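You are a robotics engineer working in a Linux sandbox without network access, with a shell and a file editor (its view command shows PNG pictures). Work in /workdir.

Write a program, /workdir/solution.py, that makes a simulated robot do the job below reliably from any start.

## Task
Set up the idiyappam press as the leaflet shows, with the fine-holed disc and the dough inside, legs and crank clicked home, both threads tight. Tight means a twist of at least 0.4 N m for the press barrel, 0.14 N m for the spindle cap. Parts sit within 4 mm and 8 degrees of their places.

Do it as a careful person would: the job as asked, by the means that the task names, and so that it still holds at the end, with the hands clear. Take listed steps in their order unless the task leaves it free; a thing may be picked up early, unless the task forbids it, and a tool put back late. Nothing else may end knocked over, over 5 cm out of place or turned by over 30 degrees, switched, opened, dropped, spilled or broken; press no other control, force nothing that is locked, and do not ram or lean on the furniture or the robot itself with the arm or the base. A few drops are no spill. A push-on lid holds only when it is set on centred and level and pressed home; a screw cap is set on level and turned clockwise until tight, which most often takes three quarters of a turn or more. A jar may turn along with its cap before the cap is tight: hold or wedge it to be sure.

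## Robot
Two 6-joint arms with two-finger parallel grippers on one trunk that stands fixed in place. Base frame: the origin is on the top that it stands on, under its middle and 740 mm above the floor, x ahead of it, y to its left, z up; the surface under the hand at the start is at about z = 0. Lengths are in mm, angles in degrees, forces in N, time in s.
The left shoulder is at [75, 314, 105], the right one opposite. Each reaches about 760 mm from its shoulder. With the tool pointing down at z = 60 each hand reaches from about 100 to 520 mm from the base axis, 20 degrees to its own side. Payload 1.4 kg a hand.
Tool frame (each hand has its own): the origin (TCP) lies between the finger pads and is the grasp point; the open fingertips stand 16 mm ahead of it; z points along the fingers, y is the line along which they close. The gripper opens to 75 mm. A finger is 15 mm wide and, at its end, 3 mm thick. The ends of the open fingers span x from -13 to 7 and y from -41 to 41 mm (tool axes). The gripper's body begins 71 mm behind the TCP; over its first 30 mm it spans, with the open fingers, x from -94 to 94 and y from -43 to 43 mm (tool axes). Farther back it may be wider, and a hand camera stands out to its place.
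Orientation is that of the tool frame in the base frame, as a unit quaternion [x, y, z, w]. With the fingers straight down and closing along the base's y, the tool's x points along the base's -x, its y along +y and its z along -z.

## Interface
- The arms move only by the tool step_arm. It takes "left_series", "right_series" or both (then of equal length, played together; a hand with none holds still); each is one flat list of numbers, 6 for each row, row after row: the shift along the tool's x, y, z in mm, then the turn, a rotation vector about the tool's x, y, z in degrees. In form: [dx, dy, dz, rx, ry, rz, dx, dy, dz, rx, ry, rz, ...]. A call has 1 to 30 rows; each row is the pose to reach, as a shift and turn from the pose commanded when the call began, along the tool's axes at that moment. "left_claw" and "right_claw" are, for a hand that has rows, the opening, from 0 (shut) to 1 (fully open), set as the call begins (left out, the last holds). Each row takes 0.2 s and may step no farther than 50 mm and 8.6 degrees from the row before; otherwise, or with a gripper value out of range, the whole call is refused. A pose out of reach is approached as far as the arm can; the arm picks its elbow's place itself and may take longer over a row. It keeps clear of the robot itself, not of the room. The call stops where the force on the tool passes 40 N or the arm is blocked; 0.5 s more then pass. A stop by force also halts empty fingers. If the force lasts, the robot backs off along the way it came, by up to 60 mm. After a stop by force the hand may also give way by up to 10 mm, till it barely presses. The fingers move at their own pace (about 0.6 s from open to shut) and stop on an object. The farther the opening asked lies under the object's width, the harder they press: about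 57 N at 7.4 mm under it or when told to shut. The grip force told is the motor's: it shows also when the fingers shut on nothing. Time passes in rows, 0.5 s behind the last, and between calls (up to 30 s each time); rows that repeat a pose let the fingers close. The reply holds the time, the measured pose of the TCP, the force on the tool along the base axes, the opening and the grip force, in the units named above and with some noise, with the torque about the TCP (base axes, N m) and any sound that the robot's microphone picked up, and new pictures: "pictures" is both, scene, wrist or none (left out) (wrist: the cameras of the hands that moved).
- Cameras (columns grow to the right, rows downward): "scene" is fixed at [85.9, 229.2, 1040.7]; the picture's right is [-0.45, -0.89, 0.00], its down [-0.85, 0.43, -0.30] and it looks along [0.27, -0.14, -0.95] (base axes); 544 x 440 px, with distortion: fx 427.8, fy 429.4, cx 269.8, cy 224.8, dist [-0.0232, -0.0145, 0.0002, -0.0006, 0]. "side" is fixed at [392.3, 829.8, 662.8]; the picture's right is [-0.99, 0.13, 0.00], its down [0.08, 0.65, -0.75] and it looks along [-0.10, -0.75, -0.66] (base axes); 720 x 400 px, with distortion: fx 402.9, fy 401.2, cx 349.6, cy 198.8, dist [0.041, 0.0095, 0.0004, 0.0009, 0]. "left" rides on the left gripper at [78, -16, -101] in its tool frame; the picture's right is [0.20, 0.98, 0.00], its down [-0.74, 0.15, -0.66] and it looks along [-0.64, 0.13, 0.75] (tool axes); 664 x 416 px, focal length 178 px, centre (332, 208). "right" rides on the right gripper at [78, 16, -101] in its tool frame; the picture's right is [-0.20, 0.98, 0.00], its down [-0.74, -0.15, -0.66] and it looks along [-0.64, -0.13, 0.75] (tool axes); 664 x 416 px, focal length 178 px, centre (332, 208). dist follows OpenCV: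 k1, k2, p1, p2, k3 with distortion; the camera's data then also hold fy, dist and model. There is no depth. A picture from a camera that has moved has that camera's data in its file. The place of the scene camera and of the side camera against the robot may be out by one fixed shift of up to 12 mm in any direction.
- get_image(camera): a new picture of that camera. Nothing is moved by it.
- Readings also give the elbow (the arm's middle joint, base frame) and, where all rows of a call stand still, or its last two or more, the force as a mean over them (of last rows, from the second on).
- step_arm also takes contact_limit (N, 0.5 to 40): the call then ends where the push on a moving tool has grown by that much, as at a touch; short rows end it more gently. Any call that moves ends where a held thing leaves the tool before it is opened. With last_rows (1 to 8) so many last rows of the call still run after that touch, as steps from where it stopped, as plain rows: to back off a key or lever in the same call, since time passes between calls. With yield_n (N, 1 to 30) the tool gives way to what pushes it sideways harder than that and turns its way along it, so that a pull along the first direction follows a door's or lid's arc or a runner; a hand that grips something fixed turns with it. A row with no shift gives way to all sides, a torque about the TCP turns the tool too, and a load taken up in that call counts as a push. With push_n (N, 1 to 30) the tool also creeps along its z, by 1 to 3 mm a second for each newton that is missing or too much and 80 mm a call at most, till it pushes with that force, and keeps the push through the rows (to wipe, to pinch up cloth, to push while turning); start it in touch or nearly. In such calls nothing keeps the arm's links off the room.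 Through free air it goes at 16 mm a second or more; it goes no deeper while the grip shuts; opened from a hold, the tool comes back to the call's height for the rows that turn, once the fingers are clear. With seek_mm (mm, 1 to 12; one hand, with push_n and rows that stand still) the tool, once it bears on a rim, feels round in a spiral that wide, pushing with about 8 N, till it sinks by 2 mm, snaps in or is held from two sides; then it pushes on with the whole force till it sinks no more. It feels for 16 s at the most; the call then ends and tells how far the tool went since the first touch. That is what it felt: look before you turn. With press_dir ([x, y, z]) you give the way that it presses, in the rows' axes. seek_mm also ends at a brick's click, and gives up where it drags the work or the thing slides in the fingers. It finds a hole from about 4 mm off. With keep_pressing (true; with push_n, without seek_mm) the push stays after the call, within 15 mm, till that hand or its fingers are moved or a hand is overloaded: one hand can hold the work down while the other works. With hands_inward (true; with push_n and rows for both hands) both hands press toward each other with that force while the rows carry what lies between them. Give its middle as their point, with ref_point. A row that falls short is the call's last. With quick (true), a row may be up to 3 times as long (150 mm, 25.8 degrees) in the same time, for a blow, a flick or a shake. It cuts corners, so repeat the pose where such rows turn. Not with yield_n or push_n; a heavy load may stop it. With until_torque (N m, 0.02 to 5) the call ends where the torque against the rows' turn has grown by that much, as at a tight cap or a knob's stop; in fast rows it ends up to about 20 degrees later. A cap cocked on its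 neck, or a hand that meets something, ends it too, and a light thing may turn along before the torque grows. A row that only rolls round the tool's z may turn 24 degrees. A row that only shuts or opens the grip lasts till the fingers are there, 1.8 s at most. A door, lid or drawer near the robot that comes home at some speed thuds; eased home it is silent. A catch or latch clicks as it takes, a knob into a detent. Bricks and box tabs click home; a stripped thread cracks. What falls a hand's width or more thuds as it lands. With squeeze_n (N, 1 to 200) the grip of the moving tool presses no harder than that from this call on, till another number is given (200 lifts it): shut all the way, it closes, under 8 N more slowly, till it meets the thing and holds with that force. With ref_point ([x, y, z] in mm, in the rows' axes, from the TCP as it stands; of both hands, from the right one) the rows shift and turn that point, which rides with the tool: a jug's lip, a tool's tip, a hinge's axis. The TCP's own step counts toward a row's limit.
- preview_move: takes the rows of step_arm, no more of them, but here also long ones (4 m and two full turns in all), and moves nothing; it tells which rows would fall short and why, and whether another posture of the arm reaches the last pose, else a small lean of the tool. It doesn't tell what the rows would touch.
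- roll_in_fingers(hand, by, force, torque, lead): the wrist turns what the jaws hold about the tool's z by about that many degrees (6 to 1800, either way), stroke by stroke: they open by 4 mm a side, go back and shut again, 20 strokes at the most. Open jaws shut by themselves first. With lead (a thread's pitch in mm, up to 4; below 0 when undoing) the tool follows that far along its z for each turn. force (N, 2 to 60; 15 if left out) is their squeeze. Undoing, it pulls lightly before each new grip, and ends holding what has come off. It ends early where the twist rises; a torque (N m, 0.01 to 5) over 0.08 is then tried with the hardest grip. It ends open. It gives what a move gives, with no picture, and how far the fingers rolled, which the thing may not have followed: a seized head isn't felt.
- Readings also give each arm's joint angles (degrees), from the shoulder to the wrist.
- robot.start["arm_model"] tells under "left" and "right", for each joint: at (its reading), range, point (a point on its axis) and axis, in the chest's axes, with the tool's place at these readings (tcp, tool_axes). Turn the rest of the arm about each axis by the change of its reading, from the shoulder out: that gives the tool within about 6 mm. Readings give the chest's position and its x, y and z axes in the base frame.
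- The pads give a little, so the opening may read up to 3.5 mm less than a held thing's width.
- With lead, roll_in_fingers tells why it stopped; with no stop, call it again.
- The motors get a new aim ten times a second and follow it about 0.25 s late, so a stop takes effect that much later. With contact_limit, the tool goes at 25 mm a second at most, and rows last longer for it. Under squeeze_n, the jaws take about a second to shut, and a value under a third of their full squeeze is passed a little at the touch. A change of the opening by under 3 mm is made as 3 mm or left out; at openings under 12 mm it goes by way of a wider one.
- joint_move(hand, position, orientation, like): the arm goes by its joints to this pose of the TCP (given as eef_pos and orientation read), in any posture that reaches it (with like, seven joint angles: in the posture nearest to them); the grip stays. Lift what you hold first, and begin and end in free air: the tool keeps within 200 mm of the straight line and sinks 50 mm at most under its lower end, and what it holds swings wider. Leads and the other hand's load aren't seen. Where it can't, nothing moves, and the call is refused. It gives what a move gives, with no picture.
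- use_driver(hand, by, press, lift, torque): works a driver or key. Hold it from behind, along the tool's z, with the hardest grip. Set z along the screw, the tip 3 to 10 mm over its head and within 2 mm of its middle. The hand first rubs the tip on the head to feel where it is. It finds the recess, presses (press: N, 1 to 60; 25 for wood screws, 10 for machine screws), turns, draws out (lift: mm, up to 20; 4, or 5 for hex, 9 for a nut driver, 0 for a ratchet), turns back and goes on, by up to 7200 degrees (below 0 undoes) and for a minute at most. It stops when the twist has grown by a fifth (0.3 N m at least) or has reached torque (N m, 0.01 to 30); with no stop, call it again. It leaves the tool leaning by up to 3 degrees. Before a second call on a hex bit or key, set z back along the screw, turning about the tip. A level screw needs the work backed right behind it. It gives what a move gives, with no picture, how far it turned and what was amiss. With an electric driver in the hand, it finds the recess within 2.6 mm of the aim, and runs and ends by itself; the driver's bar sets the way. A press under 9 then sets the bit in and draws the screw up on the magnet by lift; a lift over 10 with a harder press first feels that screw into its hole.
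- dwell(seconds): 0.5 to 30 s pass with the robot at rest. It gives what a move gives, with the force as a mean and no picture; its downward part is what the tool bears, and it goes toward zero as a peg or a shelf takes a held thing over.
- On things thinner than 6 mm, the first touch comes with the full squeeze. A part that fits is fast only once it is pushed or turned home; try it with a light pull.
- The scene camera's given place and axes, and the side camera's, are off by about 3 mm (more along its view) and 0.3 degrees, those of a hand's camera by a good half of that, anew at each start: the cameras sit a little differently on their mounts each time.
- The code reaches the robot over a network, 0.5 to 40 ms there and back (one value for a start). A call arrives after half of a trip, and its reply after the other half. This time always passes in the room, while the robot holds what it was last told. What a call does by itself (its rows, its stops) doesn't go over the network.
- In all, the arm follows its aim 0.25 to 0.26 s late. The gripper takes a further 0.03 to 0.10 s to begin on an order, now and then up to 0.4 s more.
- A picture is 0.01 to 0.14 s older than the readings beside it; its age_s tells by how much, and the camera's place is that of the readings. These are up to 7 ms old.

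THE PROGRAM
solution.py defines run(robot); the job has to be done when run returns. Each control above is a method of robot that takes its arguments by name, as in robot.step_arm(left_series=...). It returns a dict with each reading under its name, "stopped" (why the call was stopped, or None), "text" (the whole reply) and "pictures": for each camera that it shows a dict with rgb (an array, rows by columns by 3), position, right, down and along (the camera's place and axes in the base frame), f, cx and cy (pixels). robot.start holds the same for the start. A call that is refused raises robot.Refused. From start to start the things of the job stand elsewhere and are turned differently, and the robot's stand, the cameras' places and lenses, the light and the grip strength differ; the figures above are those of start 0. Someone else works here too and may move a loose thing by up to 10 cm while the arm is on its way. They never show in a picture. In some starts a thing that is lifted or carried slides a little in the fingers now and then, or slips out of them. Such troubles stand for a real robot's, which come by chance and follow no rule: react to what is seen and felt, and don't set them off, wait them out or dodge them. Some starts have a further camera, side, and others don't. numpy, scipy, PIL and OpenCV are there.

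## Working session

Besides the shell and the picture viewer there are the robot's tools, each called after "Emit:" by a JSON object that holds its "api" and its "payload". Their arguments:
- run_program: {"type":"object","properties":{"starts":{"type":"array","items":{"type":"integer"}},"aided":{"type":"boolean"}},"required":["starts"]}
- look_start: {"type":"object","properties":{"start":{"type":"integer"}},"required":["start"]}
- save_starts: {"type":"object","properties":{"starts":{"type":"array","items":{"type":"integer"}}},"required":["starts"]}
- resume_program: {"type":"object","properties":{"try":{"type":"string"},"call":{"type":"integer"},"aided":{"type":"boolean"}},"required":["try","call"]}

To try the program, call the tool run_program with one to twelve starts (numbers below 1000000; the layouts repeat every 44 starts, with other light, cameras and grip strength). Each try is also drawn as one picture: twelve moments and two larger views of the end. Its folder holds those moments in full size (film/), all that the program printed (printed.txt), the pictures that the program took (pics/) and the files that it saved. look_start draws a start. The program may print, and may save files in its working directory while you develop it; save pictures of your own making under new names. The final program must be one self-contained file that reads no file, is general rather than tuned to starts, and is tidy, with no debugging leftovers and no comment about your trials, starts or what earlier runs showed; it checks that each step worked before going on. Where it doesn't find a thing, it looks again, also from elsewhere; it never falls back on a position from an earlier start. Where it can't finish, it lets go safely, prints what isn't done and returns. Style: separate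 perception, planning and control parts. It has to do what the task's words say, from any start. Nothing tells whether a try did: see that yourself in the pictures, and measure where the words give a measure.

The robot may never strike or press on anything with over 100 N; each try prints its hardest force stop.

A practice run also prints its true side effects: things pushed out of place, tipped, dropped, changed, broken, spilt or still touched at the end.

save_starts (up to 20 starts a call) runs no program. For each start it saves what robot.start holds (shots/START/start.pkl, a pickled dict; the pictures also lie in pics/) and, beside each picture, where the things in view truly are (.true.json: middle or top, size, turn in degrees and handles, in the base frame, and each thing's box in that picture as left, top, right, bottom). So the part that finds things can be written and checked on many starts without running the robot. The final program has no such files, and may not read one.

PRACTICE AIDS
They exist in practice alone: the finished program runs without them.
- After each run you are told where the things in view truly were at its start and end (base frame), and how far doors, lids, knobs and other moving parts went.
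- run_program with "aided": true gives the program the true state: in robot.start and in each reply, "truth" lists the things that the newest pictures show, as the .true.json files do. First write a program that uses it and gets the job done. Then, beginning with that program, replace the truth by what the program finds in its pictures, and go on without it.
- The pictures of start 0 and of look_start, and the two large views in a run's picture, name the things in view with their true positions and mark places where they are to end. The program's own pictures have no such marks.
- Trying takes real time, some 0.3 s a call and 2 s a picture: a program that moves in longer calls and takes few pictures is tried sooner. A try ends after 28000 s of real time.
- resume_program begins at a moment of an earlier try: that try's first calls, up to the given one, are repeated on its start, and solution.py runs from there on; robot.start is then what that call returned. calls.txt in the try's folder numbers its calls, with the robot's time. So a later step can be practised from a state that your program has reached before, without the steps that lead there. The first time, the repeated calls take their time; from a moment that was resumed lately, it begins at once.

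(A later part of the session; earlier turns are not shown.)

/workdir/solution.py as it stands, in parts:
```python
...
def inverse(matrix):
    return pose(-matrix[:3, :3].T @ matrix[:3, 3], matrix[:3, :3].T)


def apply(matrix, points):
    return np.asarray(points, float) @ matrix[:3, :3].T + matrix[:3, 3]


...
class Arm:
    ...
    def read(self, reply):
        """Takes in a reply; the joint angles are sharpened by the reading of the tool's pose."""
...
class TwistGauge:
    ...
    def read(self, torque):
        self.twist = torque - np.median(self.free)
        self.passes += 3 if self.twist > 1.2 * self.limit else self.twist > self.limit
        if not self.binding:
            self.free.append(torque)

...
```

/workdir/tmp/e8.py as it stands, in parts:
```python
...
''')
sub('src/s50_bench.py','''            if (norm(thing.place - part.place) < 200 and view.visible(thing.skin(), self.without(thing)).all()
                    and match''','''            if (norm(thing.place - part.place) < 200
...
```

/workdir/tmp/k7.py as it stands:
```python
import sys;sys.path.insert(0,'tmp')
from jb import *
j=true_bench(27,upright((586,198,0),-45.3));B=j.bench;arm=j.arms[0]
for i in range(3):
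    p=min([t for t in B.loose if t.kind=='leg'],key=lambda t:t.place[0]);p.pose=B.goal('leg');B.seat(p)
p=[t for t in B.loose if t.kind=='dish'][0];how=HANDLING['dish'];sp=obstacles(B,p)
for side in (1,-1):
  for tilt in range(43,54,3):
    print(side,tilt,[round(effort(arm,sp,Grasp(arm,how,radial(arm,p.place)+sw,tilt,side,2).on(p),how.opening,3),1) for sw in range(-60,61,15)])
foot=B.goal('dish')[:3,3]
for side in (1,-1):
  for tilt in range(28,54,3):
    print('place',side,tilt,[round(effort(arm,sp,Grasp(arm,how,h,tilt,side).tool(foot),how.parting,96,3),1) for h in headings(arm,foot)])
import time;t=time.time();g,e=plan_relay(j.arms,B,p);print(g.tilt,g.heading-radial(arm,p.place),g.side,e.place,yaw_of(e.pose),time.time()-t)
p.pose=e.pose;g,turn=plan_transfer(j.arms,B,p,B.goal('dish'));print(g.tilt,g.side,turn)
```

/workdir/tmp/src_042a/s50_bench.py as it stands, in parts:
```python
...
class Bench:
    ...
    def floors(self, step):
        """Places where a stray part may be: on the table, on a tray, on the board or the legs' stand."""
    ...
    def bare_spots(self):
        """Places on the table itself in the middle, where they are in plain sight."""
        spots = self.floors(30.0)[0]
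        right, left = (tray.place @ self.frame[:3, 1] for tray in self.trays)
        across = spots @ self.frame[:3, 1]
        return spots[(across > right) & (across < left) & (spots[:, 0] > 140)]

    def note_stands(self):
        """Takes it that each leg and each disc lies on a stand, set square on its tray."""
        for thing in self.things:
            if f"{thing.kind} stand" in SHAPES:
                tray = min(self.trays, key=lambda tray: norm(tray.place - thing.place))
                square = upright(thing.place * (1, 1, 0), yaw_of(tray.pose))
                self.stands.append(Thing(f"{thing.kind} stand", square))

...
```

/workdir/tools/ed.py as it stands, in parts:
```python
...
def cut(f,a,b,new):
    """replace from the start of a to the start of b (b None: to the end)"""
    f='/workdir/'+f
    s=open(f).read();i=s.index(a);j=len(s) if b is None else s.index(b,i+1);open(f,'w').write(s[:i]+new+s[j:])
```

View /workdir/runs/043_start71/film.png

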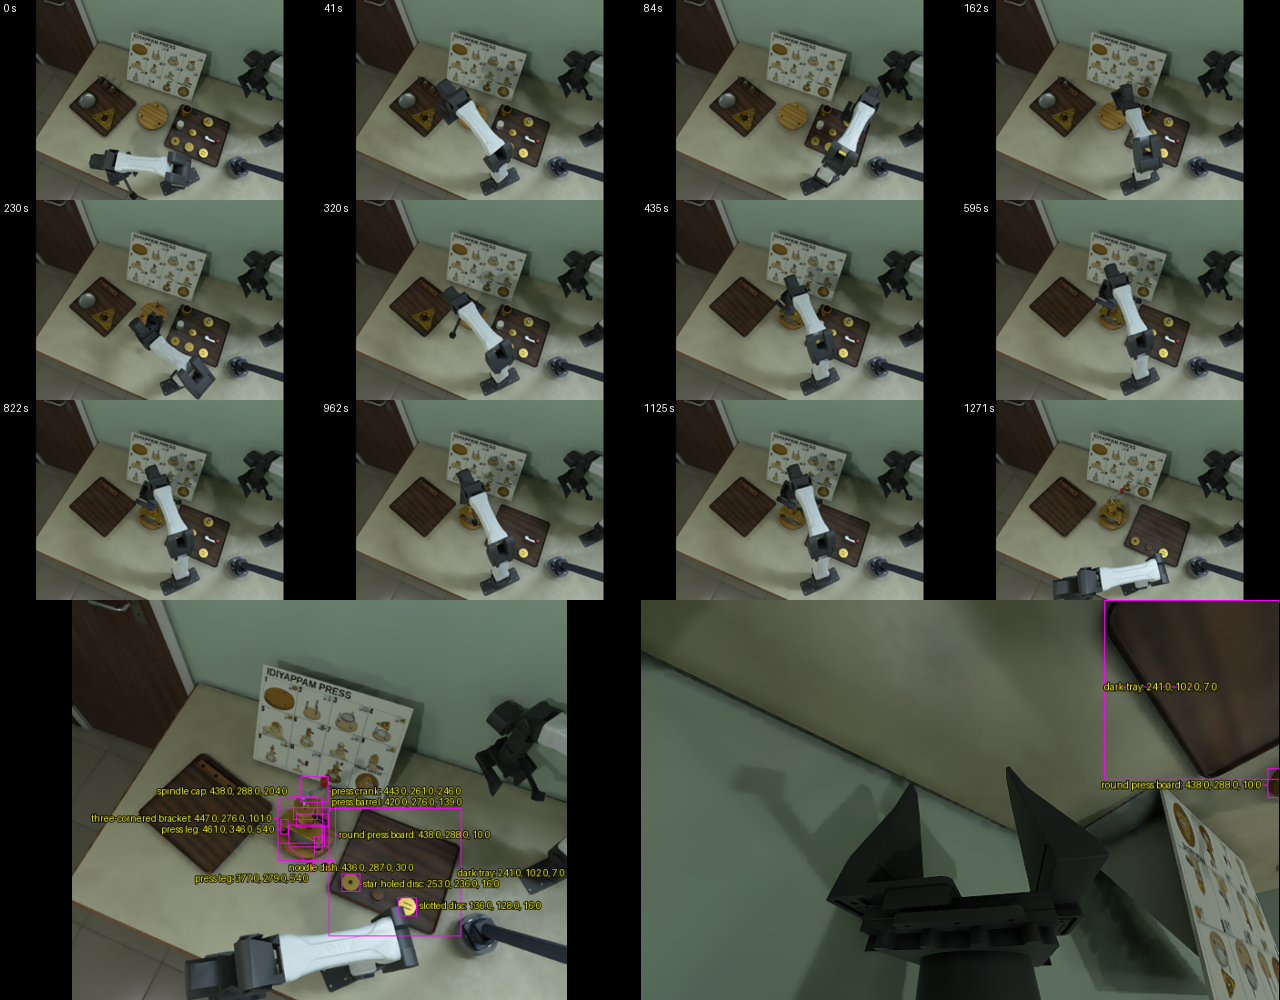

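```bash
cd /workdir && awk '/STEP 2 /,/STEP 4 /' runs/043_start71/out.txt | cut -c1-210 | head -120
```

```text
 101  === STEP 2 leg clock 204.3 cpu 80.09
 102  travel left [767.7 496.7 120. ] 16 67 gap 40.2
 104  sight_part 0.71 leg@[765.3 495.6   7.3] err[8.3 0.6 0.3] yaw-0.0 tilt 0.0/0 trim [-0.7 -0.4  0.2  0.9 -0.2 -1.1]
 105  approach z 97.29 miss [-0.5 -0.2 -1.7] [-0.4  0.2  0.3] F [10.   1.4 -0.1] gap 40.2
 106  approach z 85.29 miss [-1.3  0.7 -1.1] [-0.4  0.2  0.4] F [10.9  2.6 -0.8] gap 40.2
 108  sight_part 0.73 leg@[764.9 495.4   6.8] err[ 7.9  0.4 -0.2] yaw-0.0 tilt 0.0/0 trim [-0.2  0.1  0.2  1.   3.8  1.6]
 109  approach z 79.78 miss [-0.9 -0.7 -1.5] [-0.3  0.4 -0. ] F [9.1 2.4 0.3] gap 40.2
 110  approach z 74.78 miss [-0.1  0.8 -1.4] [-0.2  0.  -0. ] F [-3.7 -1.5  1.2] gap 40.2
 111  fingers 0 -> 13.3
 113  travel left [385.  278.2 100.3] -49 67 gap 13.3
 114  sight_held 0.65 [ 0.5 -0.7 -1.1] [-0.2 -0.  -0. ]
 114  sight_press 0.72 board@[445.5 291.4  -0. ] err[ 7.5  2.4 -0. ] yaw0.1 tilt 0.0/0 | leg@[465.6 350.1   7. ] err[7.6 2.1 0. ] yaw-0.0 tilt 0.0/0 trim [ 0.8 -0.4  0.3  0.5 -1.4  0.3]
 114  TRUE-taken [ 0.6 -0.3 -1.1] tilt 1 0.3 TRUE-grip [-0.1 -0.3 -0. ] 0.12
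 115  approach z 30.0 miss [ 0.6 -0.2  1.2] [0.3 0.1 0.1] F [ 1.1 -0.8  2.3] gap 13.3
 116  approach z 25.0 miss [-0.1  0.  -0.3] [0.3 0.1 0.1] F [-0.3 -0.7  0.4] gap 13.3
 117  sight_held 0.67 [ 0.4 -0.6 -1.2] [-0.1  0.   0. ]
 117  sight_press 0.72 board@[445.5 291.1  -0. ] err[ 7.5  2.1 -0. ] yaw0.1 tilt 0.0/0 | leg@[465.6 349.7   7. ] err[7.6 1.7 0. ] yaw-0.0 tilt 0.0/0 trim [-1.2  0.  -0.5  0.5 -3.1 -1.5]
 117  TRUE-taken [ 0.1 -0.1 -0.8] tilt 1 0.63 TRUE-grip [-0.6 -0.1  0.3] 0.52
 118  approach z 19.0 miss [ 0.1  0.4 -0.6] [0.1 0.2 0.2] F [-0.5 -0.7  2. ] gap 13.3
 119  approach z 13.0 miss [0.2 0.1 0.1] [0.  0.2 0.1] F [ 0.3 -1.   1.9] gap 12.9
 120  approach z 7.0 miss [ 0.7 -0.6  1.2] [-0.1  0.   0. ] F [-1.1  0.3  2.4] gap 12.9
 121  press 6 hd -48.86 lag 0.03 miss [ 0.5 -0.5  0.3] z 7.32 F [0.5 1.2 5. ] M -0.02 gap 12.9
 122  press 10 hd -48.86 lag 0.19 miss [ 0.3 -0.3 -0.8] z 6.25 F [0.6 0.  8.1] M -0.02 gap 12.9
 123  press 14 hd -48.86 lag 0.44 miss [-0.6  1.  -2.1] z 4.93 F [-0.4 -1.6 10.2] M 0.0 gap 12.9
 124  > ['heard: snap']
 124  press 17 hd -48.86 lag 0.31 miss [-1.1  0.3 -3.8] z 3.21 F [-0.6 -0.1 14.7] M 0.0 gap 12.9
 125  press 0.0 hd -48.55 lag -0.56 miss [ 1.1 -2.6  4.1] z 7.31 F [-0.7  1.8 -0.6] M 0.0 gap 12.9
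 126  fingers 36 -> 35.9
 128  sight_press 0.71 board@[445.9 291.1  -0. ] err[ 7.9  2.1 -0. ] yaw0.2 tilt 0.0/0 | leg@[465.9 349.8   7. ] err[7.9 1.8 0. ] yaw0.0 tilt 0.0/0 trim [ 0.8 -0.1  0.1  0.6 -3.4 -0.3]
 128  sight_fitted 0.7 leg@[384.7 279.3   7.2] err[7.7 2.3 0.2] yaw0.0 tilt 0.2/0 off [-0.3  0.1  0.2]
 128  === STEP 3 dish clock 246.9 cpu 83.15
 129  travel left [644.7 635.9  63. ] 56 49 gap 25.0
 131  sight_part 0.55 dish@[685.1 608.6   4.2] err[10.1  0.6  0.2] yaw0.0 tilt 0.0/0 trim [-0.8  0.5  0.  -0.3  2.   1.1]
 132  approach z 40.18 miss [ 0.8 -0.3 -3.2] [ 0.   0.4 -0.5] F [2.7 0.5 2. ] gap 25.0
 133  approach z 28.18 miss [-1.  -0.  -1.8] [ 0.   0.8 -0.2] F [8.4 4.7 0.6] gap 25.0
 135  sight_part 0.35 dish@[685.  607.3   3.8] err[10.  -0.7 -0.2] yaw0.0 tilt 0.0/0 trim [-0.1  2.8 -3.7  1.5  4.4  2.2]
 136  approach z 22.83 miss [ 0.7 -0.5  0.5] [-0.2 -0.   0.1] F [ 4.6  3.  -0.2] gap 25.0
 137  approach z 17.83 miss [-0.7 -0.1 -1.6] [-0.2  0.1  0.1] F [7.4 3.9 0.4] gap 25.0
 138  fingers 0 -> 3.1
 140  travel left [447.4 339.6 129.4] -1 49 gap 3.1
 141  sight_held 0.66 [-2.2  0.6 -2. ] [ 2.6  6.8 -0.4]
 141  sight_press 0.67 board@[446.4 290.6  -0. ] err[ 8.4  1.6 -0. ] yaw0.2 tilt 0.0/0 | leg@[385.5 278.6   7. ] err[8.5 1.6 0. ] yaw0.0 tilt 0.0/0 trim [ 0.3  0.8  0.5 -2.6  0.4  0.8]
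 141  TRUE-taken [-3.1  1.9 -1.3] tilt 2 1.42 TRUE-grip [-0.9  1.4  0.7] 7.17
 142  approach z 111.0 miss [-0.5  1.2  0.5] [ 0.5 -0.2 -0.1] F [ 3.4 -0.3  1.6] gap 3.1
 143  approach z 106.0 miss [-0.  -0.8 -1.7] [ 0.1 -0.2 -0.3] F [-1.3  0.3  1. ] gap 3.1
 144  sight_held 0.67 [-0.3  0.6 -2.2] [2.5 7.  1.1]
 144  sight_press 0.67 board@[446.5 290.5  -0. ] err[ 8.5  1.5 -0. ] yaw0.1 tilt 0.0/0 | leg@[385.7 278.5   7. ] err[8.7 1.5 0. ] yaw0.0 tilt 0.0/0 trim [ 0.5  1.9 -0.1 -3.   0.2  0.4]
 144  TRUE-taken [-4.3  2.8 -8.4] tilt 8 7.38 TRUE-grip [-4.   2.2 -6.2] 0.05
 145  approach z 100.27 miss [-1.4 -0.6 -3.9] [-0.   0.8  0. ] F [-0.1 -1.3  1.7] gap 3.1
 146  approach z 94.53 miss [ 1.2  0.6 -0.6] [ 0.1  0.1 -0. ] F [-0.3 -0.4  0.8] gap 3.1
 147  approach z 88.8 miss [-0.7  1.3  0.3] [ 0.1 -0.  -0.1] F [ 0.3 -0.1  1.3] gap 3.1
 148  approach z 83.07 miss [-0.1 -0.9 -1.3] [ 0.1 -0.1 -0.4] F [-0.2  0.9  1. ] gap 3.1
 149  approach z 77.33 miss [-0.4 -0.  -1. ] [-0.   0.  -0.4] F [-0.4 -0.6  2. ] gap 3.1
 150  approach z 71.6 miss [-0.8  2.1 -0.5] [-0.2  0.1 -0.1] F [-0.4 -0.9  1.5] gap 3.1
 151  approach z 65.87 miss [-0.2  0.2  0.1] [ 0.1 -0.1 -0.3] F [-1.1  0.4  2.2] gap 3.1
 152  approach z 60.13 miss [-0.4 -1.5  1.4] [ 0.1 -0.1 -0.5] F [-1.3  1.7  1.1] gap 3.1
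 153  approach z 54.4 miss [-0.9  0.1  0.8] [ 0.2  0.1 -0.4] F [-0.3  0.3  1. ] gap 3.1
 154  approach z 48.67 miss [-0.4 -0.2  0.4] [ 0.2  0.1 -0.4] F [0.4 0.1 2. ] gap 3.1
 155  approach z 42.93 miss [-0.4 -0.3 -0.2] [ 0.2  0.1 -0.5] F [-0.5  1.2  0.9] gap 3.1
 156  approach z 37.2 miss [-0.8  0.7 -1. ] [ 0.1  0.  -0.3] F [-2.  -0.8  2.1] gap 3.1
 157  approach z 31.47 miss [-0.1  0.4 -0.5] [ 0.1 -0.1 -0.4] F [-1.2 -0.1  1.8] gap 3.1
 158  approach z 25.73 miss [ 0.6 -0.  -1.6] [ 0.1  0.1 -0.5] F [-1.3  0.4  1.7] gap 3.1
 159  approach z 20.0 miss [4.3 0.9 4.7] [ 0.4 -1.1 -0.5] F [0.2 0.  3.4] gap 3.1
 160  press 3 hd -3.38 lag -0.09 miss [3.  0.3 1.4] z 24.21 F [2.1 0.7 0.8] M -0.01 gap 3.1
 161  press 3 hd -3.38 lag -0.15 miss [ 2.9 -0.4  4. ] z 24.07 F [1.1 0.8 2. ] M -0.04 gap 3.1
 162  press 0.0 hd -3.53 lag -0.02 miss [0.6 0.2 0.7] z 24.79 F [-2.2  0.4 -1.4] M -0.05 gap 3.1
 163  fingers 14 -> 14.0
 165  sight_press 0.46 board@[446.7 290.4  -0. ] err[ 8.7  1.4 -0. ] yaw-0.0 tilt 0.0/0 | leg@[385.8 278.7   7. ] err[8.8 1.7 0. ] yaw0.0 tilt 0.0/0 trim [-0.9  1.9 -0.2 -1.9 -2.   1.1]
 165  sight_fitted 0.63 dish@[448.5 293.4  20. ] err[ 8.5  1.4 -0. ] yaw0.0 tilt 0.0/0 off [ 1.8  2.9 -0. ]
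 165  !!! SETBACK the dish sits off its place
 167  travel left [123.4 545.  224.6] 79 20 gap 14.0
 167  LOOK AGAIN 12
 168  travel left [503.3 454.  165. ] -38 30 gap 74.9
 171  travel left [474.8 413.4 165. ] 15 28 gap 74.9
 173  travel left [528.8 428.2 165. ] 15 22 gap 74.9
 176  travel left [392.2 325.3 165. ] -63 28 gap 74.9
 178  travel left [314.2 347.7 165. ] 11 28 gap 74.9
 180  travel left [491.4 381.5 165. ] 68 24 gap 74.9
 182  travel left [291.1 294.7 165. ] -1 4 gap 74.9
 184  travel left [378.3 258.2 165. ] 61 28 gap 74.9
 186  travel left [359.3 203.2 165. ] -78 10 gap 74.9
 188  travel left [259.6 192.3 165. ] -28 28 gap 74.9
 190  travel left [216.7  73.6 165. ] -55 4 gap 74.9
 192  travel left [208.8  62.2 165. ] 13 28 gap 74.9
 194  travel left [123.4 545.  224.6] 79 20 gap 74.9
 195  stock cpu 96.96 missing {}
 195  NEW board@[446.8 290.4  -0. ] err[ 8.8  1.4 -0. ] yaw-0.1 tilt 0.0/0
 195  === STEP 3 dish clock 352.8 cpu 96.96
 196  travel left [413.9 260.  130. ] -46 4 gap 25.4
 197  sight_part 0.64 dish@[448.4 293.4  20.2] err[8.4 1.4 0.2] yaw0.0 tilt 0.0/0 trim [ 0.   0.6 -0.4  0.2  1.7  0.8]
 198  approach z 115.24 miss [-1.3  1.1 -1.3] [-0.5  0.3 -0.1] F [ 4.4 -0.9  0.9] gap 25.4
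 199  approach z 100.24 miss [-0.   1.  -1.6] [-0.   0.2 -0.2] F [-0.3  0.7  1.4] gap 25.4
 200  approach z 85.24 miss [-0.6  0.6 -0.9] [ 0.1  0.2 -0.3] F [1.5 0.7 1.8] gap 25.4
 201  approach z 70.24 miss [-1.4 -0.1 -1.1] [ 0.1  0.3 -0.4] F [-0.4  0.3  1.3] gap 25.4
 202  approach z 56.24 miss [-1.2  0.6 -1. ] [ 0.2 -0.  -0.3] F [-0.3 -0.3  0.9] gap 25.4
 203  approach z 44.24 miss [-0.5  0.3 -0.1] [ 0.1 -0.1 -0.4] F [0.  0.1 1.6] gap 25.4
 204  sight_part 0.59 dish@[448.4 293.3  20.2] err[8.4 1.3 0.2] yaw0.0 tilt 0.0/0 trim [-1.2  1.  -1.1 -0.2  0.9  0.2]
 205  approach z 39.18 miss [-0.1 -0.2 -0.5] [ 0.2 -0.1 -0.4] F [0.  0.  1.8] gap 25.4
 206  approach z 34.18 miss [-0.9 -0.5  0.5] [ 0.2 -0.1 -0.5] F [0.6 0.8 2.1] gap 25.4
 207  fingers 0 -> 2.3
 209  travel left [411.4 256.9 130.5] -47 4 gap 2.3
 210  sight_held 0.49 [ 1.3 -2.3 -1.1] [-1.   0.4 -1.9]
 210  sight_press 0.59 board@[446.9 290.7  -0. ] err[ 8.9  1.7 -0. ] yaw-0.0 tilt 0.0/0 | leg@[386.1 278.9   7. ] err[9.1 1.9 0. ] yaw0.0 tilt 0.0/0 trim [-0.3  1.  -0.5 -0.2  2.2  0.8]
 210  TRUE-taken [ 1.6 -1.9 -2. ] tilt 1 0.95 TRUE-grip [-0.9 -1.3 -0.8] 1.55
 211  approach z 111.0 miss [0.3 0.1 2.7] [-0.3 -0.3  0.1] F [ 1.7  0.4 -1.4] gap 2.3
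 212  approach z 106.0 miss [ 0.9 -0.4  1.1] [-0.2 -0.3  0. ] F [-0.1  0.8  0.8] gap 2.3
 213  sight_held 0.51 [ 1.3 -2.2 -1. ] [-0.7  0.7 -2. ]
 213  sight_press 0.6 board@[446.9 290.6  -0. ] err[ 8.9  1.6 -0. ] yaw-0.0 tilt 0.0/0 | leg@[386.  278.8   7. ] err[9.  1.8 0. ] yaw-0.0 tilt 0.0/0 trim [-0.6  0.5 -1.2  0.2  1.3  1. ]
 213  TRUE-taken [ 1.6 -2.6 -1. ] tilt 1 1.11 TRUE-grip [-0.9 -1.9  0. ] 0.1
 214  approach z 100.27 miss [ 0.3 -0.9  1.2] [ 0.3  0.  -0.3] F [ 3.8 -0.7  0.7] gap 2.3
 215  approach z 94.53 miss [-0.3 -0.1  1.8] [ 0.3 -0.2 -0.1] F [ 3.6 -1.2  0.1] gap 2.3
 216  approach z 88.8 miss [-1.9  0.   0. ] [ 0.4  0.1 -0.1] F [-0.6  0.1  1.1] gap 2.3
 217  approach z 83.07 miss [-1.  -0.5 -0.1] [ 0.4  0.1 -0.1] F [0.8 0.6 1.5] gap 2.3
 218  approach z 77.33 miss [-0.7  0.1 -1.1] [ 0.4  0.1 -0. ] F [-1.   0.1  0.4] gap 2.3
 219  approach z 71.6 miss [-0.2 -0.7 -0.9] [ 0.4  0.1 -0.1] F [-0.6  0.3  0.7] gap 2.3
 220  approach z 65.87 miss [ 0.4 -0.3 -1.1] [0.3 0.1 0. ] F [-2.7  0.8 -0.8] gap 2.3
 221  approach z 60.13 miss [ 0.4 -0.1  0.7] [ 0.3 -0.1  0.1] F [ 3. -2.  1.] gap 2.3
 222  approach z 54.4 miss [0.7 0.  0.9] [ 0.3 -0.2  0.1] F [-0.9  0.   1.6] gap 2.3
 223  approach z 48.67 miss [ 1.3 -0.1 -0.6] [0.3 0.  0.1] F [ 0.5 -0.8  0.5] gap 2.3
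 224  approach z 42.93 miss [0.5 0.4 1.5] [0.3 0.  0.1] F [ 3.4 -1.1  0.4] gap 2.3
```

```bash
cd /workdir && cat > tmp/e.py <<'E'
import sys;sys.path.insert(0,'tools')
from ed import *
cut('src/s50_bench.py','        spots = self.floors(30.0)[0]\n','    def note_stands','''        spots, back = self.floors(30.0)[0], inverse(self.frame)
        right, left = (apply(back, tray.place)[1] for tray in self.trays)
        along, across, _ = apply(back, spots).T
        return spots[(across > right) & (across < left) & (along > -240) & (spots[:, 0] > 140)]

''')
E
python tmp/e.py; python tools/build.py; export OMP_NUM_THREADS=1; python tmp/k7.py | tail -2; python tools/build.py final; cp -r src tmp/src_044; wc solution.py; awk 'length>108{print FILENAME": "FNR": "length}' solution.py
python - <<'E'
import ast,re,collections,builtins
src=open('/workdir/solution.py').read();tree=ast.parse(src)
words=collections.Counter(re.findall(r'[A-Za-z_]\w*',src))
defs=set()
for n in ast.walk(tree):
    if isinstance(n,(ast.FunctionDef,ast.ClassDef)): defs.add(n.name)
    if isinstance(n,ast.Name) and isinstance(n.ctx,ast.Store): defs.add(n.id)
    if isinstance(n,ast.Attribute) and isinstance(n.ctx,ast.Store): defs.add(n.attr)
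    if isinstance(n,ast.alias): defs.add((n.asname or n.name).split('.')[0])
    if isinstance(n,ast.arg): defs.add(n.arg)
print('once:',[d for d in defs if words[d]==1])
print('undefined:',{n.id for n in ast.walk(tree) if isinstance(n,ast.Name) and isinstance(n.ctx,ast.Load) and n.id not in defs and not hasattr(builtins,n.id)})
for f in ast.walk(tree):
    if isinstance(f,ast.FunctionDef):
        st={n.id for n in ast.walk(f) if isinstance(n,ast.Name) and isinstance(n.ctx,ast.Store)}|{a.arg for a in f.args.args}
        ld={n.id for n in ast.walk(f) if isinstance(n,ast.Name) and isinstance(n.ctx,ast.Load)}
        if st-ld-{'_','self','cls'}: print(f.name,st-ld-{'_','self','cls'})
print(re.findall(r'.*(?:open\(|truth|pickle|TODO|debug|layout|start \d).*',src))
E
```

```text
49 45.00000000000001 1 [274.31 436.79   0.  ] 180.0 3.258800983428955
4 -1 -64.22068149174552
  2331  13139 110134 solution.py
once: ['run']
undefined: {'refusal', 'setback', 'error'}
[]
```

Emit:
{"api": "run_program", "payload": {"starts": [32,33,34,35,36,37]}}

```text
start 32: the program ran to its end; ended at 1054 s after 643 calls; force stops 0; side effects: none; picture: runs/044_start32/film.png
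truly, at the start (base frame, mm): round press board middle [329.0, 170.0, 10.0], turned -83.0 degrees; noodle dish middle [271.0, 533.0, 14.0], turned -93.0 degrees; three-cornered bracket middle [268.0, 380.0, 15.0], turned -93.0 degrees; fine-holed disc middle [248.0, -96.0, 16.0], turned -90.0 degrees; rice dough roll middle [337.0, -8.0, 31.0], turned -90.0 degrees; brass piston middle [333.0, -86.0, 16.0], turned -90.0 degrees; press leg middle [410.0, 545.0, 54.0], turned -93.0 degrees; press leg middle [407.0, 490.0, 54.0], turned -93.0 degrees; press leg middle [404.0, 436.0, 54.0], turned -93.0 degrees; press barrel middle [423.0, -31.0, 44.0], turned -90.0 degrees; spindle cap middle [423.0, -145.0, 39.0], turned -90.0 degrees; press crank middle [334.0, -193.0, 23.0], turned -90.0 degrees; slotted disc middle [249.0, -176.0, 16.0], turned -90.0 degrees; dark tray middle [306.0, 446.0, 10.0], turned -93.0 degrees; dark tray middle [338.0, -116.0, 7.0], turned -90.0 degrees; star-holed disc middle [248.0, -16.0, 16.0], turned -90.0 degrees
truly, at the end (base frame, mm): round press board middle [327.0, 167.0, 10.0], turned -85.0 degrees; noodle dish middle [327.0, 168.0, 30.0], turned -154.0 degrees; three-cornered bracket middle [342.0, 168.0, 101.0], turned -85.0 degrees; fine-holed disc middle [326.0, 167.0, 97.0], turned -52.0 degrees; rice dough roll middle [327.0, 169.0, 126.0], turned -65.0 degrees; brass piston middle [326.0, 167.0, 165.0], turned -60.0 degrees; press leg middle [291.0, 218.0, 54.0], turned -149.0 degrees; press leg middle [301.0, 111.0, 54.0], turned -146.0 degrees; press leg middle [389.0, 173.0, 54.0], turned -137.0 degrees; press barrel middle [328.0, 146.0, 139.0], turned -87.0 degrees; spindle cap middle [326.0, 167.0, 204.0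], turned -80.0 degrees; press crank middle [329.0, 140.0, 246.0], turned -85.0 degrees; dark tray middle [306.0, 446.0, 10.0], turned -93.0 degrees; slotted disc middle [249.0, -176.0, 16.0], turned -90.0 degrees
The press is set up.

start 33: the program ran to its end; ended at 1053 s after 634 calls; force stops 0; side effects: none; picture: runs/044_start33/film.png
truly, at the start (base frame, mm): round press board middle [299.0, 176.0, 10.0], turned -97.0 degrees; noodle dish middle [320.0, 540.0, 14.0], turned -92.0 degrees; three-cornered bracket middle [320.0, 387.0, 15.0], turned -92.0 degrees; fine-holed disc middle [271.0, -91.0, 16.0], turned -87.0 degrees; rice dough roll middle [357.0, 1.0, 31.0], turned -87.0 degrees; brass piston middle [355.0, -77.0, 16.0], turned -87.0 degrees; press leg middle [459.0, 555.0, 54.0], turned -92.0 degrees; press leg middle [457.0, 500.0, 54.0], turned -92.0 degrees; press leg middle [455.0, 445.0, 54.0], turned -92.0 degrees; press barrel middle [443.0, -19.0, 44.0], turned -87.0 degrees; spindle cap middle [448.0, -133.0, 39.0], turned -87.0 degrees; press crank middle [360.0, -184.0, 23.0], turned -87.0 degrees; slotted disc middle [275.0, -171.0, 16.0], turned -87.0 degrees; dark tray middle [362.0, -107.0, 7.0], turned -87.0 degrees; dark tray middle [357.0, 453.0, 10.0], turned -92.0 degrees; star-holed disc middle [267.0, -11.0, 16.0], turned -87.0 degrees
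truly, at the end (base frame, mm): round press board middle [297.0, 176.0, 10.0], turned -102.0 degrees; noodle dish middle [298.0, 175.0, 30.0], turned -167.0 degrees; three-cornered bracket middle [312.0, 173.0, 101.0], turned -103.0 degrees; fine-holed disc middle [296.0, 177.0, 97.0], turned -58.0 degrees; rice dough roll middle [297.0, 177.0, 126.0], turned -69.0 degrees; brass piston middle [296.0, 176.0, 165.0], turned -48.0 degrees; press leg middle [255.0, 130.0, 54.0], turned -171.0 degrees; press leg middle [278.0, 235.0, 54.0], turned -141.0 degrees; press leg middle [358.0, 163.0, 54.0], turned -141.0 degrees; press barrel middle [291.0, 156.0, 139.0], turned -106.0 degrees; spindle cap middle [297.0, 176.0, 204.0], turned -82.0 degrees; press crank middle [291.0, 149.0, 246.0], turned -103.0 degrees; dark tray middle [357.0, 453.0, 10.0], turned -92.0 degrees
The press is set up.

start 34: the program ran to its end; ended at 2170 s after 1366 calls; force stops 0; side effects: none; picture: runs/044_start34/film.png
truly, at the start (base frame, mm): round press board middle [363.0, 68.0, 10.0], turned -85.0 degrees; noodle dish middle [312.0, 451.0, 14.0], turned -95.0 degrees; three-cornered bracket middle [305.0, 298.0, 15.0], turned -95.0 degrees; fine-holed disc middle [255.0, -172.0, 16.0], turned -98.0 degrees; rice dough roll middle [356.0, -97.0, 31.0], turned -98.0 degrees; brass piston middle [340.0, -174.0, 16.0], turned -98.0 degrees; press leg middle [451.0, 460.0, 54.0], turned -95.0 degrees; press leg middle [447.0, 405.0, 54.0], turned -95.0 degrees; press leg middle [442.0, 350.0, 54.0], turned -95.0 degrees; press barrel middle [437.0, -133.0, 44.0], turned -98.0 degrees; spindle cap middle [421.0, -246.0, 39.0], turned -98.0 degrees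; press crank middle [325.0, -280.0, 23.0], turned -98.0 degrees; dark tray middle [345.0, 363.0, 10.0], turned -95.0 degrees; dark tray middle [341.0, -204.0, 7.0], turned -98.0 degrees; slotted disc middle [244.0, -251.0, 16.0], turned -98.0 degrees; star-holed disc middle [266.0, -93.0, 16.0], turned -98.0 degrees
truly, at the end (base frame, mm): round press board middle [363.0, 64.0, 10.0], turned -86.0 degrees; noodle dish middle [363.0, 65.0, 30.0], turned 138.0 degrees; three-cornered bracket middle [378.0, 65.0, 101.0], turned -86.0 degrees; fine-holed disc middle [363.0, 61.0, 104.0], turned 23.0 degrees; rice dough roll middle [356.0, -97.0, 31.0], turned -98.0 degrees; brass piston middle [340.0, -174.0, 16.0], turned -98.0 degrees; press leg middle [336.0, 8.0, 54.0], turned -162.0 degrees; press leg middle [328.0, 116.0, 54.0], turned -145.0 degrees; press leg middle [425.0, 69.0, 54.0], turned -134.0 degrees; press barrel middle [475.0, -138.0, 28.0], turned -138.0 degrees; spindle cap middle [421.0, -246.0, 39.0], turned -98.0 degrees; press crank middle [325.0, -280.0, 23.0], turned -98.0 degrees; slotted disc middle [244.0, -251.0, 16.0], turned -98.0 degrees; dark tray middle [345.0, 363.0, 10.0], turned -95.0 degrees; dark tray middle [341.0, -204.0, 7.0], turned -98.0 degrees
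Setback (set in the disc): the disc does not show in its place
Setback (set in the barrel): the barrel does not go in
Setback (set in the barrel): the barrel does not go in
Setback (set in the barrel): the barrel does not go in
Setback (set in the barrel): the barrel does not go in
Setback (set in the barrel): the barrel does not go in
Setback (set in the barrel): the barrel does not go in
Setback (set in the barrel): the barrel does not go in
Setback (set in the barrel): stopped in row 6 (right hand): the held thing left the tool; the commanded pose is now the measured one
Not done: set in the barrel, screw the barrel tight, set in the dough, set in the piston, set in the cap, screw the cap tight, set in the crank

start 35: the program ran to its end; ended at 1169 s after 673 calls; force stops 0; side effects: none; picture: runs/044_start35/film.png
truly, at the start (base frame, mm): round press board middle [251.0, -156.0, 10.0], turned -80.0 degrees; noodle dish middle [250.0, 198.0, 14.0], turned -91.0 degrees; three-cornered bracket middle [253.0, 45.0, 15.0], turned -91.0 degrees; fine-holed disc middle [193.0, -428.0, 16.0], turned -94.0 degrees; rice dough roll middle [289.0, -346.0, 31.0], turned -94.0 degrees; brass piston middle [279.0, -424.0, 16.0], turned -94.0 degrees; press leg middle [389.0, 216.0, 54.0], turned -91.0 degrees; press leg middle [388.0, 161.0, 54.0], turned -91.0 degrees; press leg middle [387.0, 106.0, 54.0], turned -91.0 degrees; press barrel middle [372.0, -377.0, 44.0], turned -94.0 degrees; spindle cap middle [364.0, -490.0, 39.0], turned -94.0 degrees; press crank middle [271.0, -531.0, 23.0], turned -94.0 degrees; press leaflet middle [564.0, -163.0, 133.0], turned -88.0 degrees; dark tray middle [289.0, 112.0, 10.0], turned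 -91.0 degrees; star-holed disc middle [199.0, -348.0, 16.0], turned -94.0 degrees; dark tray middle [282.0, -454.0, 7.0], turned -94.0 degrees
truly, at the end (base frame, mm): round press board middle [252.0, -158.0, 10.0], turned -83.0 degrees; noodle dish middle [251.0, -158.0, 30.0], turned -67.0 degrees; three-cornered bracket middle [267.0, -156.0, 101.0], turned -84.0 degrees; fine-holed disc middle [252.0, -158.0, 97.0], turned 0.0 degrees; rice dough roll middle [252.0, -160.0, 126.0], turned -44.0 degrees; brass piston middle [252.0, -158.0, 165.0], turned -28.0 degrees; press leg middle [214.0, -109.0, 54.0], turned -152.0 degrees; press leg middle [228.0, -215.0, 54.0], turned -156.0 degrees; press leg middle [314.0, -150.0, 54.0], turned -109.0 degrees; press barrel middle [253.0, -179.0, 139.0], turned -86.0 degrees; spindle cap middle [252.0, -158.0, 204.0], turned -28.0 degrees; press crank middle [276.0, -171.0, 246.0], turned -28.0 degrees; slotted disc middle [187.0, -508.0, 16.0], turned -94.0 degrees; dark tray middle [282.0, -454.0, 7.0], turned -94.0 degrees; star-holed disc middle [199.0, -348.0, 16.0], turned -94.0 degrees
Setback (set in the dish): the dish is not where it was
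The press is set up.

start 36: the program ran to its end; ended at 1104 s after 651 calls; force stops 0; side effects: none; picture: runs/044_start36/film.png
truly, at the start (base frame, mm): round press board middle [247.0, 145.0, 10.0], turned -92.0 degrees; noodle dish middle [255.0, 501.0, 14.0], turned -95.0 degrees; three-cornered bracket middle [246.0, 349.0, 15.0], turned -95.0 degrees; fine-holed disc middle [210.0, -135.0, 16.0], turned -90.0 degrees; rice dough roll middle [300.0, -47.0, 31.0], turned -90.0 degrees; brass piston middle [295.0, -125.0, 16.0], turned -90.0 degrees; press leg middle [394.0, 509.0, 54.0], turned -95.0 degrees; press leg middle [389.0, 454.0, 54.0], turned -95.0 degrees; press leg middle [384.0, 399.0, 54.0], turned -95.0 degrees; press barrel middle [385.0, -71.0, 44.0], turned -90.0 degrees; spindle cap middle [385.0, -185.0, 39.0], turned -90.0 degrees; press crank middle [295.0, -232.0, 23.0], turned -90.0 degrees; dark tray middle [287.0, 413.0, 10.0], turned -95.0 degrees; dark tray middle [300.0, -155.0, 7.0], turned -90.0 degrees; slotted disc middle [210.0, -215.0, 16.0], turned -90.0 degrees; press leaflet middle [562.0, 87.0, 133.0], turned -88.0 degrees
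truly, at the end (base frame, mm): round press board middle [246.0, 147.0, 10.0], turned -99.0 degrees; noodle dish middle [246.0, 147.0, 30.0], turned -174.0 degrees; three-cornered bracket middle [260.0, 144.0, 101.0], turned -99.0 degrees; fine-holed disc middle [245.0, 147.0, 97.0], turned -66.0 degrees; rice dough roll middle [246.0, 148.0, 126.0], turned -70.0 degrees; brass piston middle [246.0, 147.0, 165.0], turned -67.0 degrees; press leg middle [207.0, 98.0, 54.0], turned 172.0 degrees; press leg middle [223.0, 205.0, 54.0], turned -144.0 degrees; press leg middle [307.0, 137.0, 54.0], turned -151.0 degrees; press barrel middle [240.0, 126.0, 139.0], turned -104.0 degrees; spindle cap middle [245.0, 147.0, 204.0], turned -43.0 degrees; press crank middle [240.0, 120.0, 246.0], turned -100.0 degrees; dark tray middle [287.0, 413.0, 10.0], turned -95.0 degrees; slotted disc middle [210.0, -215.0, 16.0], turned -90.0 degrees
The press is set up.

start 37: the program ran to its end; ended at 1090 s after 648 calls; force stops 0; side effects: none; picture: runs/044_start37/film.png
truly, at the start (base frame, mm): round press board middle [306.0, -115.0, 10.0], turned -82.0 degrees; noodle dish middle [283.0, 250.0, 14.0], turned -95.0 degrees; three-cornered bracket middle [277.0, 97.0, 15.0], turned -95.0 degrees; fine-holed disc middle [253.0, -364.0, 16.0], turned -102.0 degrees; rice dough roll middle [360.0, -298.0, 31.0], turned -102.0 degrees; brass piston middle [338.0, -373.0, 16.0], turned -102.0 degrees; press leg middle [422.0, 259.0, 54.0], turned -95.0 degrees; press leg middle [418.0, 204.0, 54.0], turned -95.0 degrees; press leg middle [414.0, 149.0, 54.0], turned -95.0 degrees; press barrel middle [437.0, -340.0, 44.0], turned -102.0 degrees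; spindle cap middle [413.0, -451.0, 39.0], turned -102.0 degrees; press crank middle [315.0, -478.0, 23.0], turned -102.0 degrees; star-holed disc middle [270.0, -286.0, 16.0], turned -102.0 degrees; dark tray middle [336.0, -403.0, 7.0], turned -102.0 degrees; dark tray middle [316.0, 162.0, 10.0], turned -95.0 degrees; slotted disc middle [236.0, -442.0, 16.0], turned -102.0 degrees
truly, at the end (base frame, mm): round press board middle [307.0, -117.0, 10.0], turned -84.0 degrees; noodle dish middle [307.0, -116.0, 30.0], turned -98.0 degrees; three-cornered bracket middle [322.0, -115.0, 101.0], turned -84.0 degrees; fine-holed disc middle [308.0, -117.0, 97.0], turned -52.0 degrees; rice dough roll middle [307.0, -117.0, 126.0], turned -63.0 degrees; brass piston middle [307.0, -116.0, 165.0], turned -52.0 degrees; press leg middle [270.0, -67.0, 54.0], turned -151.0 degrees; press leg middle [281.0, -173.0, 54.0], turned -147.0 degrees; press leg middle [368.0, -110.0, 54.0], turned -127.0 degrees; press barrel middle [307.0, -138.0, 139.0], turned -88.0 degrees; spindle cap middle [307.0, -117.0, 204.0], turned -44.0 degrees; press crank middle [310.0, -144.0, 246.0], turned -84.0 degrees; slotted disc middle [236.0, -442.0, 16.0], turned -102.0 degrees; dark tray middle [336.0, -403.0, 7.0], turned -102.0 degrees; star-holed disc middle [270.0, -286.0, 16.0], turned -102.0 degrees
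The press is set up.
```

```bash
cd /workdir && ls runs/044_start34 && ls runs/044_start34/pics | grep png | tr '\n' ' ' && head -3 runs/044_start34/calls.txt && cat tools/dv.py
```

```text
calls.txt
film
film.png
pics
printed.txt
solution.py
000_left.png 000_right.png 000_scene.png 000_side.png 001_scene.png 008_scene.png 011_left.png 013_left.png 016_left.png 018_left.png 021_left.png 023_left.png 026_left.png 028_left.png 031_left.png 034_left.png 039_right.png 041_right.png 044_right.png 046_right.png 048_right.png 052_right.png 054_right.png 057_right.png 059_right.png 061_right.png 066_left.png 069_left.png 076_left.png 079_left.png 091_left.png 093_left.png 097_left.png 1003_right.png 1007_right.png 1018_right.png 1022_right.png 1035_right.png 103_left.png 1052_left.png 1054_left.png 1056_left.png 1058_left.png 1060_left.png 1063_left.png 1066_right.png 1068_right.png 1070_right.png 1072_right.png 1074_right.png 1077_right.png 1079_scene.png 107_left.png 1081_right.png 1084_right.png 1091_right.png 1095_right.png 1108_right.png 1112_right.png 1124_right.png 1128_right.png 1141_right.png 1145_right.png 1159_right.png 1163_right.png 1175_right.png 1179_right.png 1193_right.png 119_left.png 1209_left.png 1211_left.png 1213_left.png 1215_left.png 1217_left.png 121_left.png 1221_left.png 1223_left.png 1226_right.png 1228_right.png 1230_right.png 1232_right.png 1234_right.png 1236_right.png 1239_right.png 1241_scene.png 1243_right.png 1246_right.png 124_left.png 1253_right.png 1257_right.png 1270_right.png 1274_right.png 1287_right.png 1291_right.png 1304_right.png 1308_right.png 131_left.png 1322_right.png 1326_right.png 1338_right.png 1342_right.png 134_left.png 1355_right.png 1371_left.png 1373_left.png 1375_left.png 1377_left.png 1379_left.png 1381_left.png 1383_left.png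 1386_left.png 1389_right.png 1391_right.png 1393_right.png 1396_right.png 1398_right.png 1400_right.png 1402_right.png 1405_right.png 1407_scene.png 1409_right.png 1412_right.png 147_left.png 149_left.png 152_left.png 159_left.png 162_left.png 183_left.png 186_left.png 189_left.png 195_left.png 198_left.png 207_left.png 210_right.png 214_right.png 221_right.png 225_right.png 232_right.png 236_left.png 239_left.png 241_left.png 243_left.png 245_left.png 247_left.png 251_right.png 253_right.png 255_right.png 257_right.png 259_right.png 263_right.png 265_scene.png 267_left.png 271_right.png 274_right.png 281_right.png 285_right.png 299_right.png 303_right.png 318_right.png 322_right.png 336_right.png 340_right.png 352_right.png 356_right.png 370_right.png 374_right.png 385_right.png 402_left.png 404_left.png 406_left.png 409_left.png 411_left.png 413_left.png 416_right.png 418_right.png 420_right.png 422_right.png 425_right.png 428_right.png 430_scene.png 432_right.png 435_right.png 442_right.png 446_right.png 458_right.png 462_right.png 475_right.png 479_right.png 495_right.png 499_right.png 513_right.png 518_right.png 532_right.png 536_right.png 549_right.png 566_left.png 568_left.png 570_left.png 572_left.png 574_left.png 576_left.png 579_left.png 583_right.png 585_right.png 587_right.png 589_right.png 591_right.png 593_right.png 596_right.png 598_scene.png 600_right.png 603_right.png 611_right.png 615_right.png 630_right.png 634_right.png 648_right.png 652_right.png 665_right.png 669_right.png 683_right.png 687_right.png 698_right.png 702_right.png 715_right.png 732_left.png 734_left.png 736_left.png 738_left.png 740_left.png 742_left.png 744_left.png 747_left.png 750_right.png 753_right.png 755_right.png 757_right.png 759_right.png 761_right.png 763_right.png 766_right.png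 768_scene.png 770_right.png 773_right.png 780_right.png 784_right.png 797_right.png 801_right.png 816_right.png 820_right.png 832_right.png 836_right.png 847_right.png 851_right.png 864_right.png 869_right.png 883_right.png 899_left.png 901_left.png 903_left.png 905_left.png 908_left.png 912_right.png 914_right.png 916_right.png 918_right.png 921_right.png 923_scene.png 925_right.png 928_right.png 935_right.png 939_right.png 951_right.png 955_right.png 967_right.png 971_right.png 986_right.png 990_right.png 1 0.1 s get_image
2 19.1 s joint_move
3 22.3 s step_arm
"""dev helpers on top of core"""
import sys,pickle,json,glob,time
sys.path.insert(0,'/workdir/dev');sys.path.insert(0,'/workdir/tools')
from core import *
np.set_printoptions(precision=2,suppress=True,linewidth=200)
NAMES={'round press board':'board','noodle dish':'dish','three-cornered bracket':'bracket','rice dough roll':'dough','brass piston':'piston','press leg':'leg','press barrel':'barrel','spindle cap':'cap','press crank':'crank','dark tray':'tray','fine-holed disc':'disc','slotted disc':'disc','star-holed disc':'disc'}
def from_truth(T):
    out=[]
    for t in T:
        if t['name'] not in NAMES: continue
        k=NAMES[t['name']];P=upright([*t['centre'][:2],t['foot_top_z'][0]],t['yaw'])
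        P=P@pose([{'barrel':-21.5,'crank':-27}.get(k,0),-15.5*(k=='bracket'),0])
        th=Thing(k,P);th.name=t['name'];out.append(th)
    return out
def virtual(view,X,half=60,s=6,things=(),others=(),gamma=.7,up=UP):
    c=view.eye;X=np.array(X,float);z=X-c;D=norm(z);z=z/D
    x=np.cross(z,up);x/=norm(x);y=np.cross(z,x)
    n=int(half*s);g=(np.arange(2*n)-n)/s;u,v=np.meshgrid(g,g)
    im=sample(view.image,view.project(X+u[...,None]*x+v[...,None]*y),cv2.INTER_CUBIC)[:,:,::-1]
    im=np.ascontiguousarray((255*(im.clip(0,255)/255)**gamma).astype(np.uint8))
    for th in things:
        p,_=view.contour(th,[*things,*others],2000);w=apply(th.pose,p)-c
        for a in np.c_[w@x,w@y]/(w@z)[:,None]*D*s+n: cv2.circle(im,(int(round(a[0])),int(round(a[1]))),1 if s>3 else 0,(255,0,255),-1)
    return im
def overlay(view,things,s=1):
    im=cv2.resize(np.ascontiguousarray((255*(view.image[:,:,::-1].clip(0,255)/255)**.7).astype(np.uint8)),None,fx=s,fy=s)
    for th in things:
        p,_=view.contour(th,things,2000)
        for a in (view.project(apply(th.pose,p))+.5)*s-.5: cv2.circle(im,(int(round(a[0])),int(round(a[1]))),0,(255,0,255),-1)
    return im
def sheet(ims,cols,f='/workdir/tmp/a.png'):
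    H=max(i.shape[0] for i in ims);W=max(i.shape[1] for i in ims)
    ims=[np.pad(i,((0,H-i.shape[0]),(0,W-i.shape[1]),(0,0))) for i in ims]
    while len(ims)%cols: ims.append(ims[0]*0)
    cv2.imwrite(f,np.vstack([np.hstack(ims[r:r+cols]) for r in range(0,len(ims),cols)]))
def label(im,t): cv2.putText(im,str(t),(4,14),0,.45,(0,0,255));return im
KIN={'left':Kinematics([60,300,105]),'right':Kinematics([60,-300,105])}
def oldviews(run,lenses,tags=None):
    import kin
    log,pics=pickle.load(open(run+'/log.pkl','rb'));V=[]
    for p in pics:
        h=p['cam']
        if h not in KIN or (tags and p['tag'] not in tags): continue
        st=p['state'];K=KIN[h];T=pose(st[h+'_eef_pos'],Rotation.from_quat(st[h+'_orientation']).as_matrix())
        if h not in lenses: lenses[h]=Rig(inverse(T)@camera_pose(p),K)
        L=lenses[h];q=(K.joints(T)+kin.canon(h,st[h+'_joint angles']))/2
        drag=np.tanh((kin.ik(h,*p['cmd'][h])-q)/.15)
        v=View(p,L,q+L.bend(q,drag));v.own_hulls=gripper_hulls(np.eye(4),st[h+'_finger_gap']);v.h=h;v.tag=p['tag'];V.append(v)
    return V
def survey(s,run='020'):
    D=pickle.load(open(f'/workdir/runs/{run}_start{s}/survey.pkl','rb'));V=[];T=[];rigs={}
    for d in D:
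        if d['h']=='scene': v=View(d['pic'],Rig(camera_pose(d['pic'])))
        else:
            if d['h'] not in rigs: rigs[d['h']]=Rig(d['rig'].mount,KIN[d['h']])
            v=View(d['pic'],rigs[d['h']],d['links'],gripper_hulls(d['gap'],2))
        v.h=d['h'];v.gap=d.get('gap');V.append(v)
        for t in d['truth']:
            if not any(o['name']==t['name'] and o['centre']==t['centre'] for o in T): T.append(t)
    return V,rigs,from_truth(T)
def loadview(d,n):
    """rebuild a hand's view of a run, with the things as they were believed before the fit"""
    s=pickle.load(open(f'/workdir/runs/{d}/views/{n}.pkl','rb'))
    num=lambda x:int(x.split('/')[-1].split('_')[0].split('.')[0])
    P=sorted([x for h in('left','right') for x in glob.glob(f"/workdir/runs/{d}/pics/*_{h}.png")],key=num);N=sorted(map(num,glob.glob(f'/workdir/runs/{d}/views/*')))
    f=P[N.index(n)-len(N)]
    pic=dict(rgb=cv2.imread(f)[:,:,::-1],f=s['f'][0],fy=s['f'][1],cx=s['c'][0]+.5,cy=s['c'][1]+.5,dist=s['dist'])
    rig=Rig(s['mount'],KIN[s['arm']]);rig.errors[:]=s['errors'];rig.table_tints=s['tints']
    v=View(pic,rig,s['links'],gripper_hulls(s['gap'],2));v.jitter=s['trim'].copy();v.update()
    T=[Thing(k,p.copy()) for k,p in s['things']];B=Bench.__new__(Bench)
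    B.trays=[t for t in T if t.kind=='tray'];B.press=[t for t,p in zip(T,s['press']) if p];B.loose=[t for t in T if t not in B.trays+B.press];B.spares=[]
    v.bench=B;v.held=None;v.truth=s['truth'];v.gap=s['gap'];v.n=n
    if s['held']: v.held=T[s['held'][0]];v.grip=s['held'][1].copy();v.held.pose=v.tool@v.grip
    return v
def crop(v,X,half=70,s=4,things=(),others=(),gamma=.7):
    c=v.project(np.array(X,float)).round().astype(int);g=(np.arange(2*half*s)+.5)/s-half-.5
    px=np.stack(np.meshgrid(g+c[0],g+c[1]),-1)
    im=np.ascontiguousarray((255*(sample(v.image,px,cv2.INTER_CUBIC)[:,:,::-1].clip(0,255)/255)**gamma).astype(np.uint8))
    for th in things:
        p,_=v.contour(th,[*things,*others],2000)
        for a in (v.project(apply(th.pose,p))-c+half+.5)*s-.5: cv2.circle(im,(int(round(a[0])),int(round(a[1]))),1,(255,0,255),-1)
    return im
def true_place(t):
    k=NAMES[t['name']];P=upright([*t['centre'][:2],t['foot_top_z'][0]],t['yaw'])
    return (P@pose([{'barrel':-21.5,'crank':-27}.get(k,0),-15.5*(k=='bracket'),0]))[:3,3]
def true_of(v,th):
    c=[t for t in v.truth if NAMES.get(t['name'])==th.kind]
    return min(c,key=lambda t:norm(true_place(t)-th.place)) if c else None
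def numbers(d): return sorted(int(x.split('/')[-1][:-4]) for x in glob.glob(f'/workdir/runs/{d}/views/*'))
```

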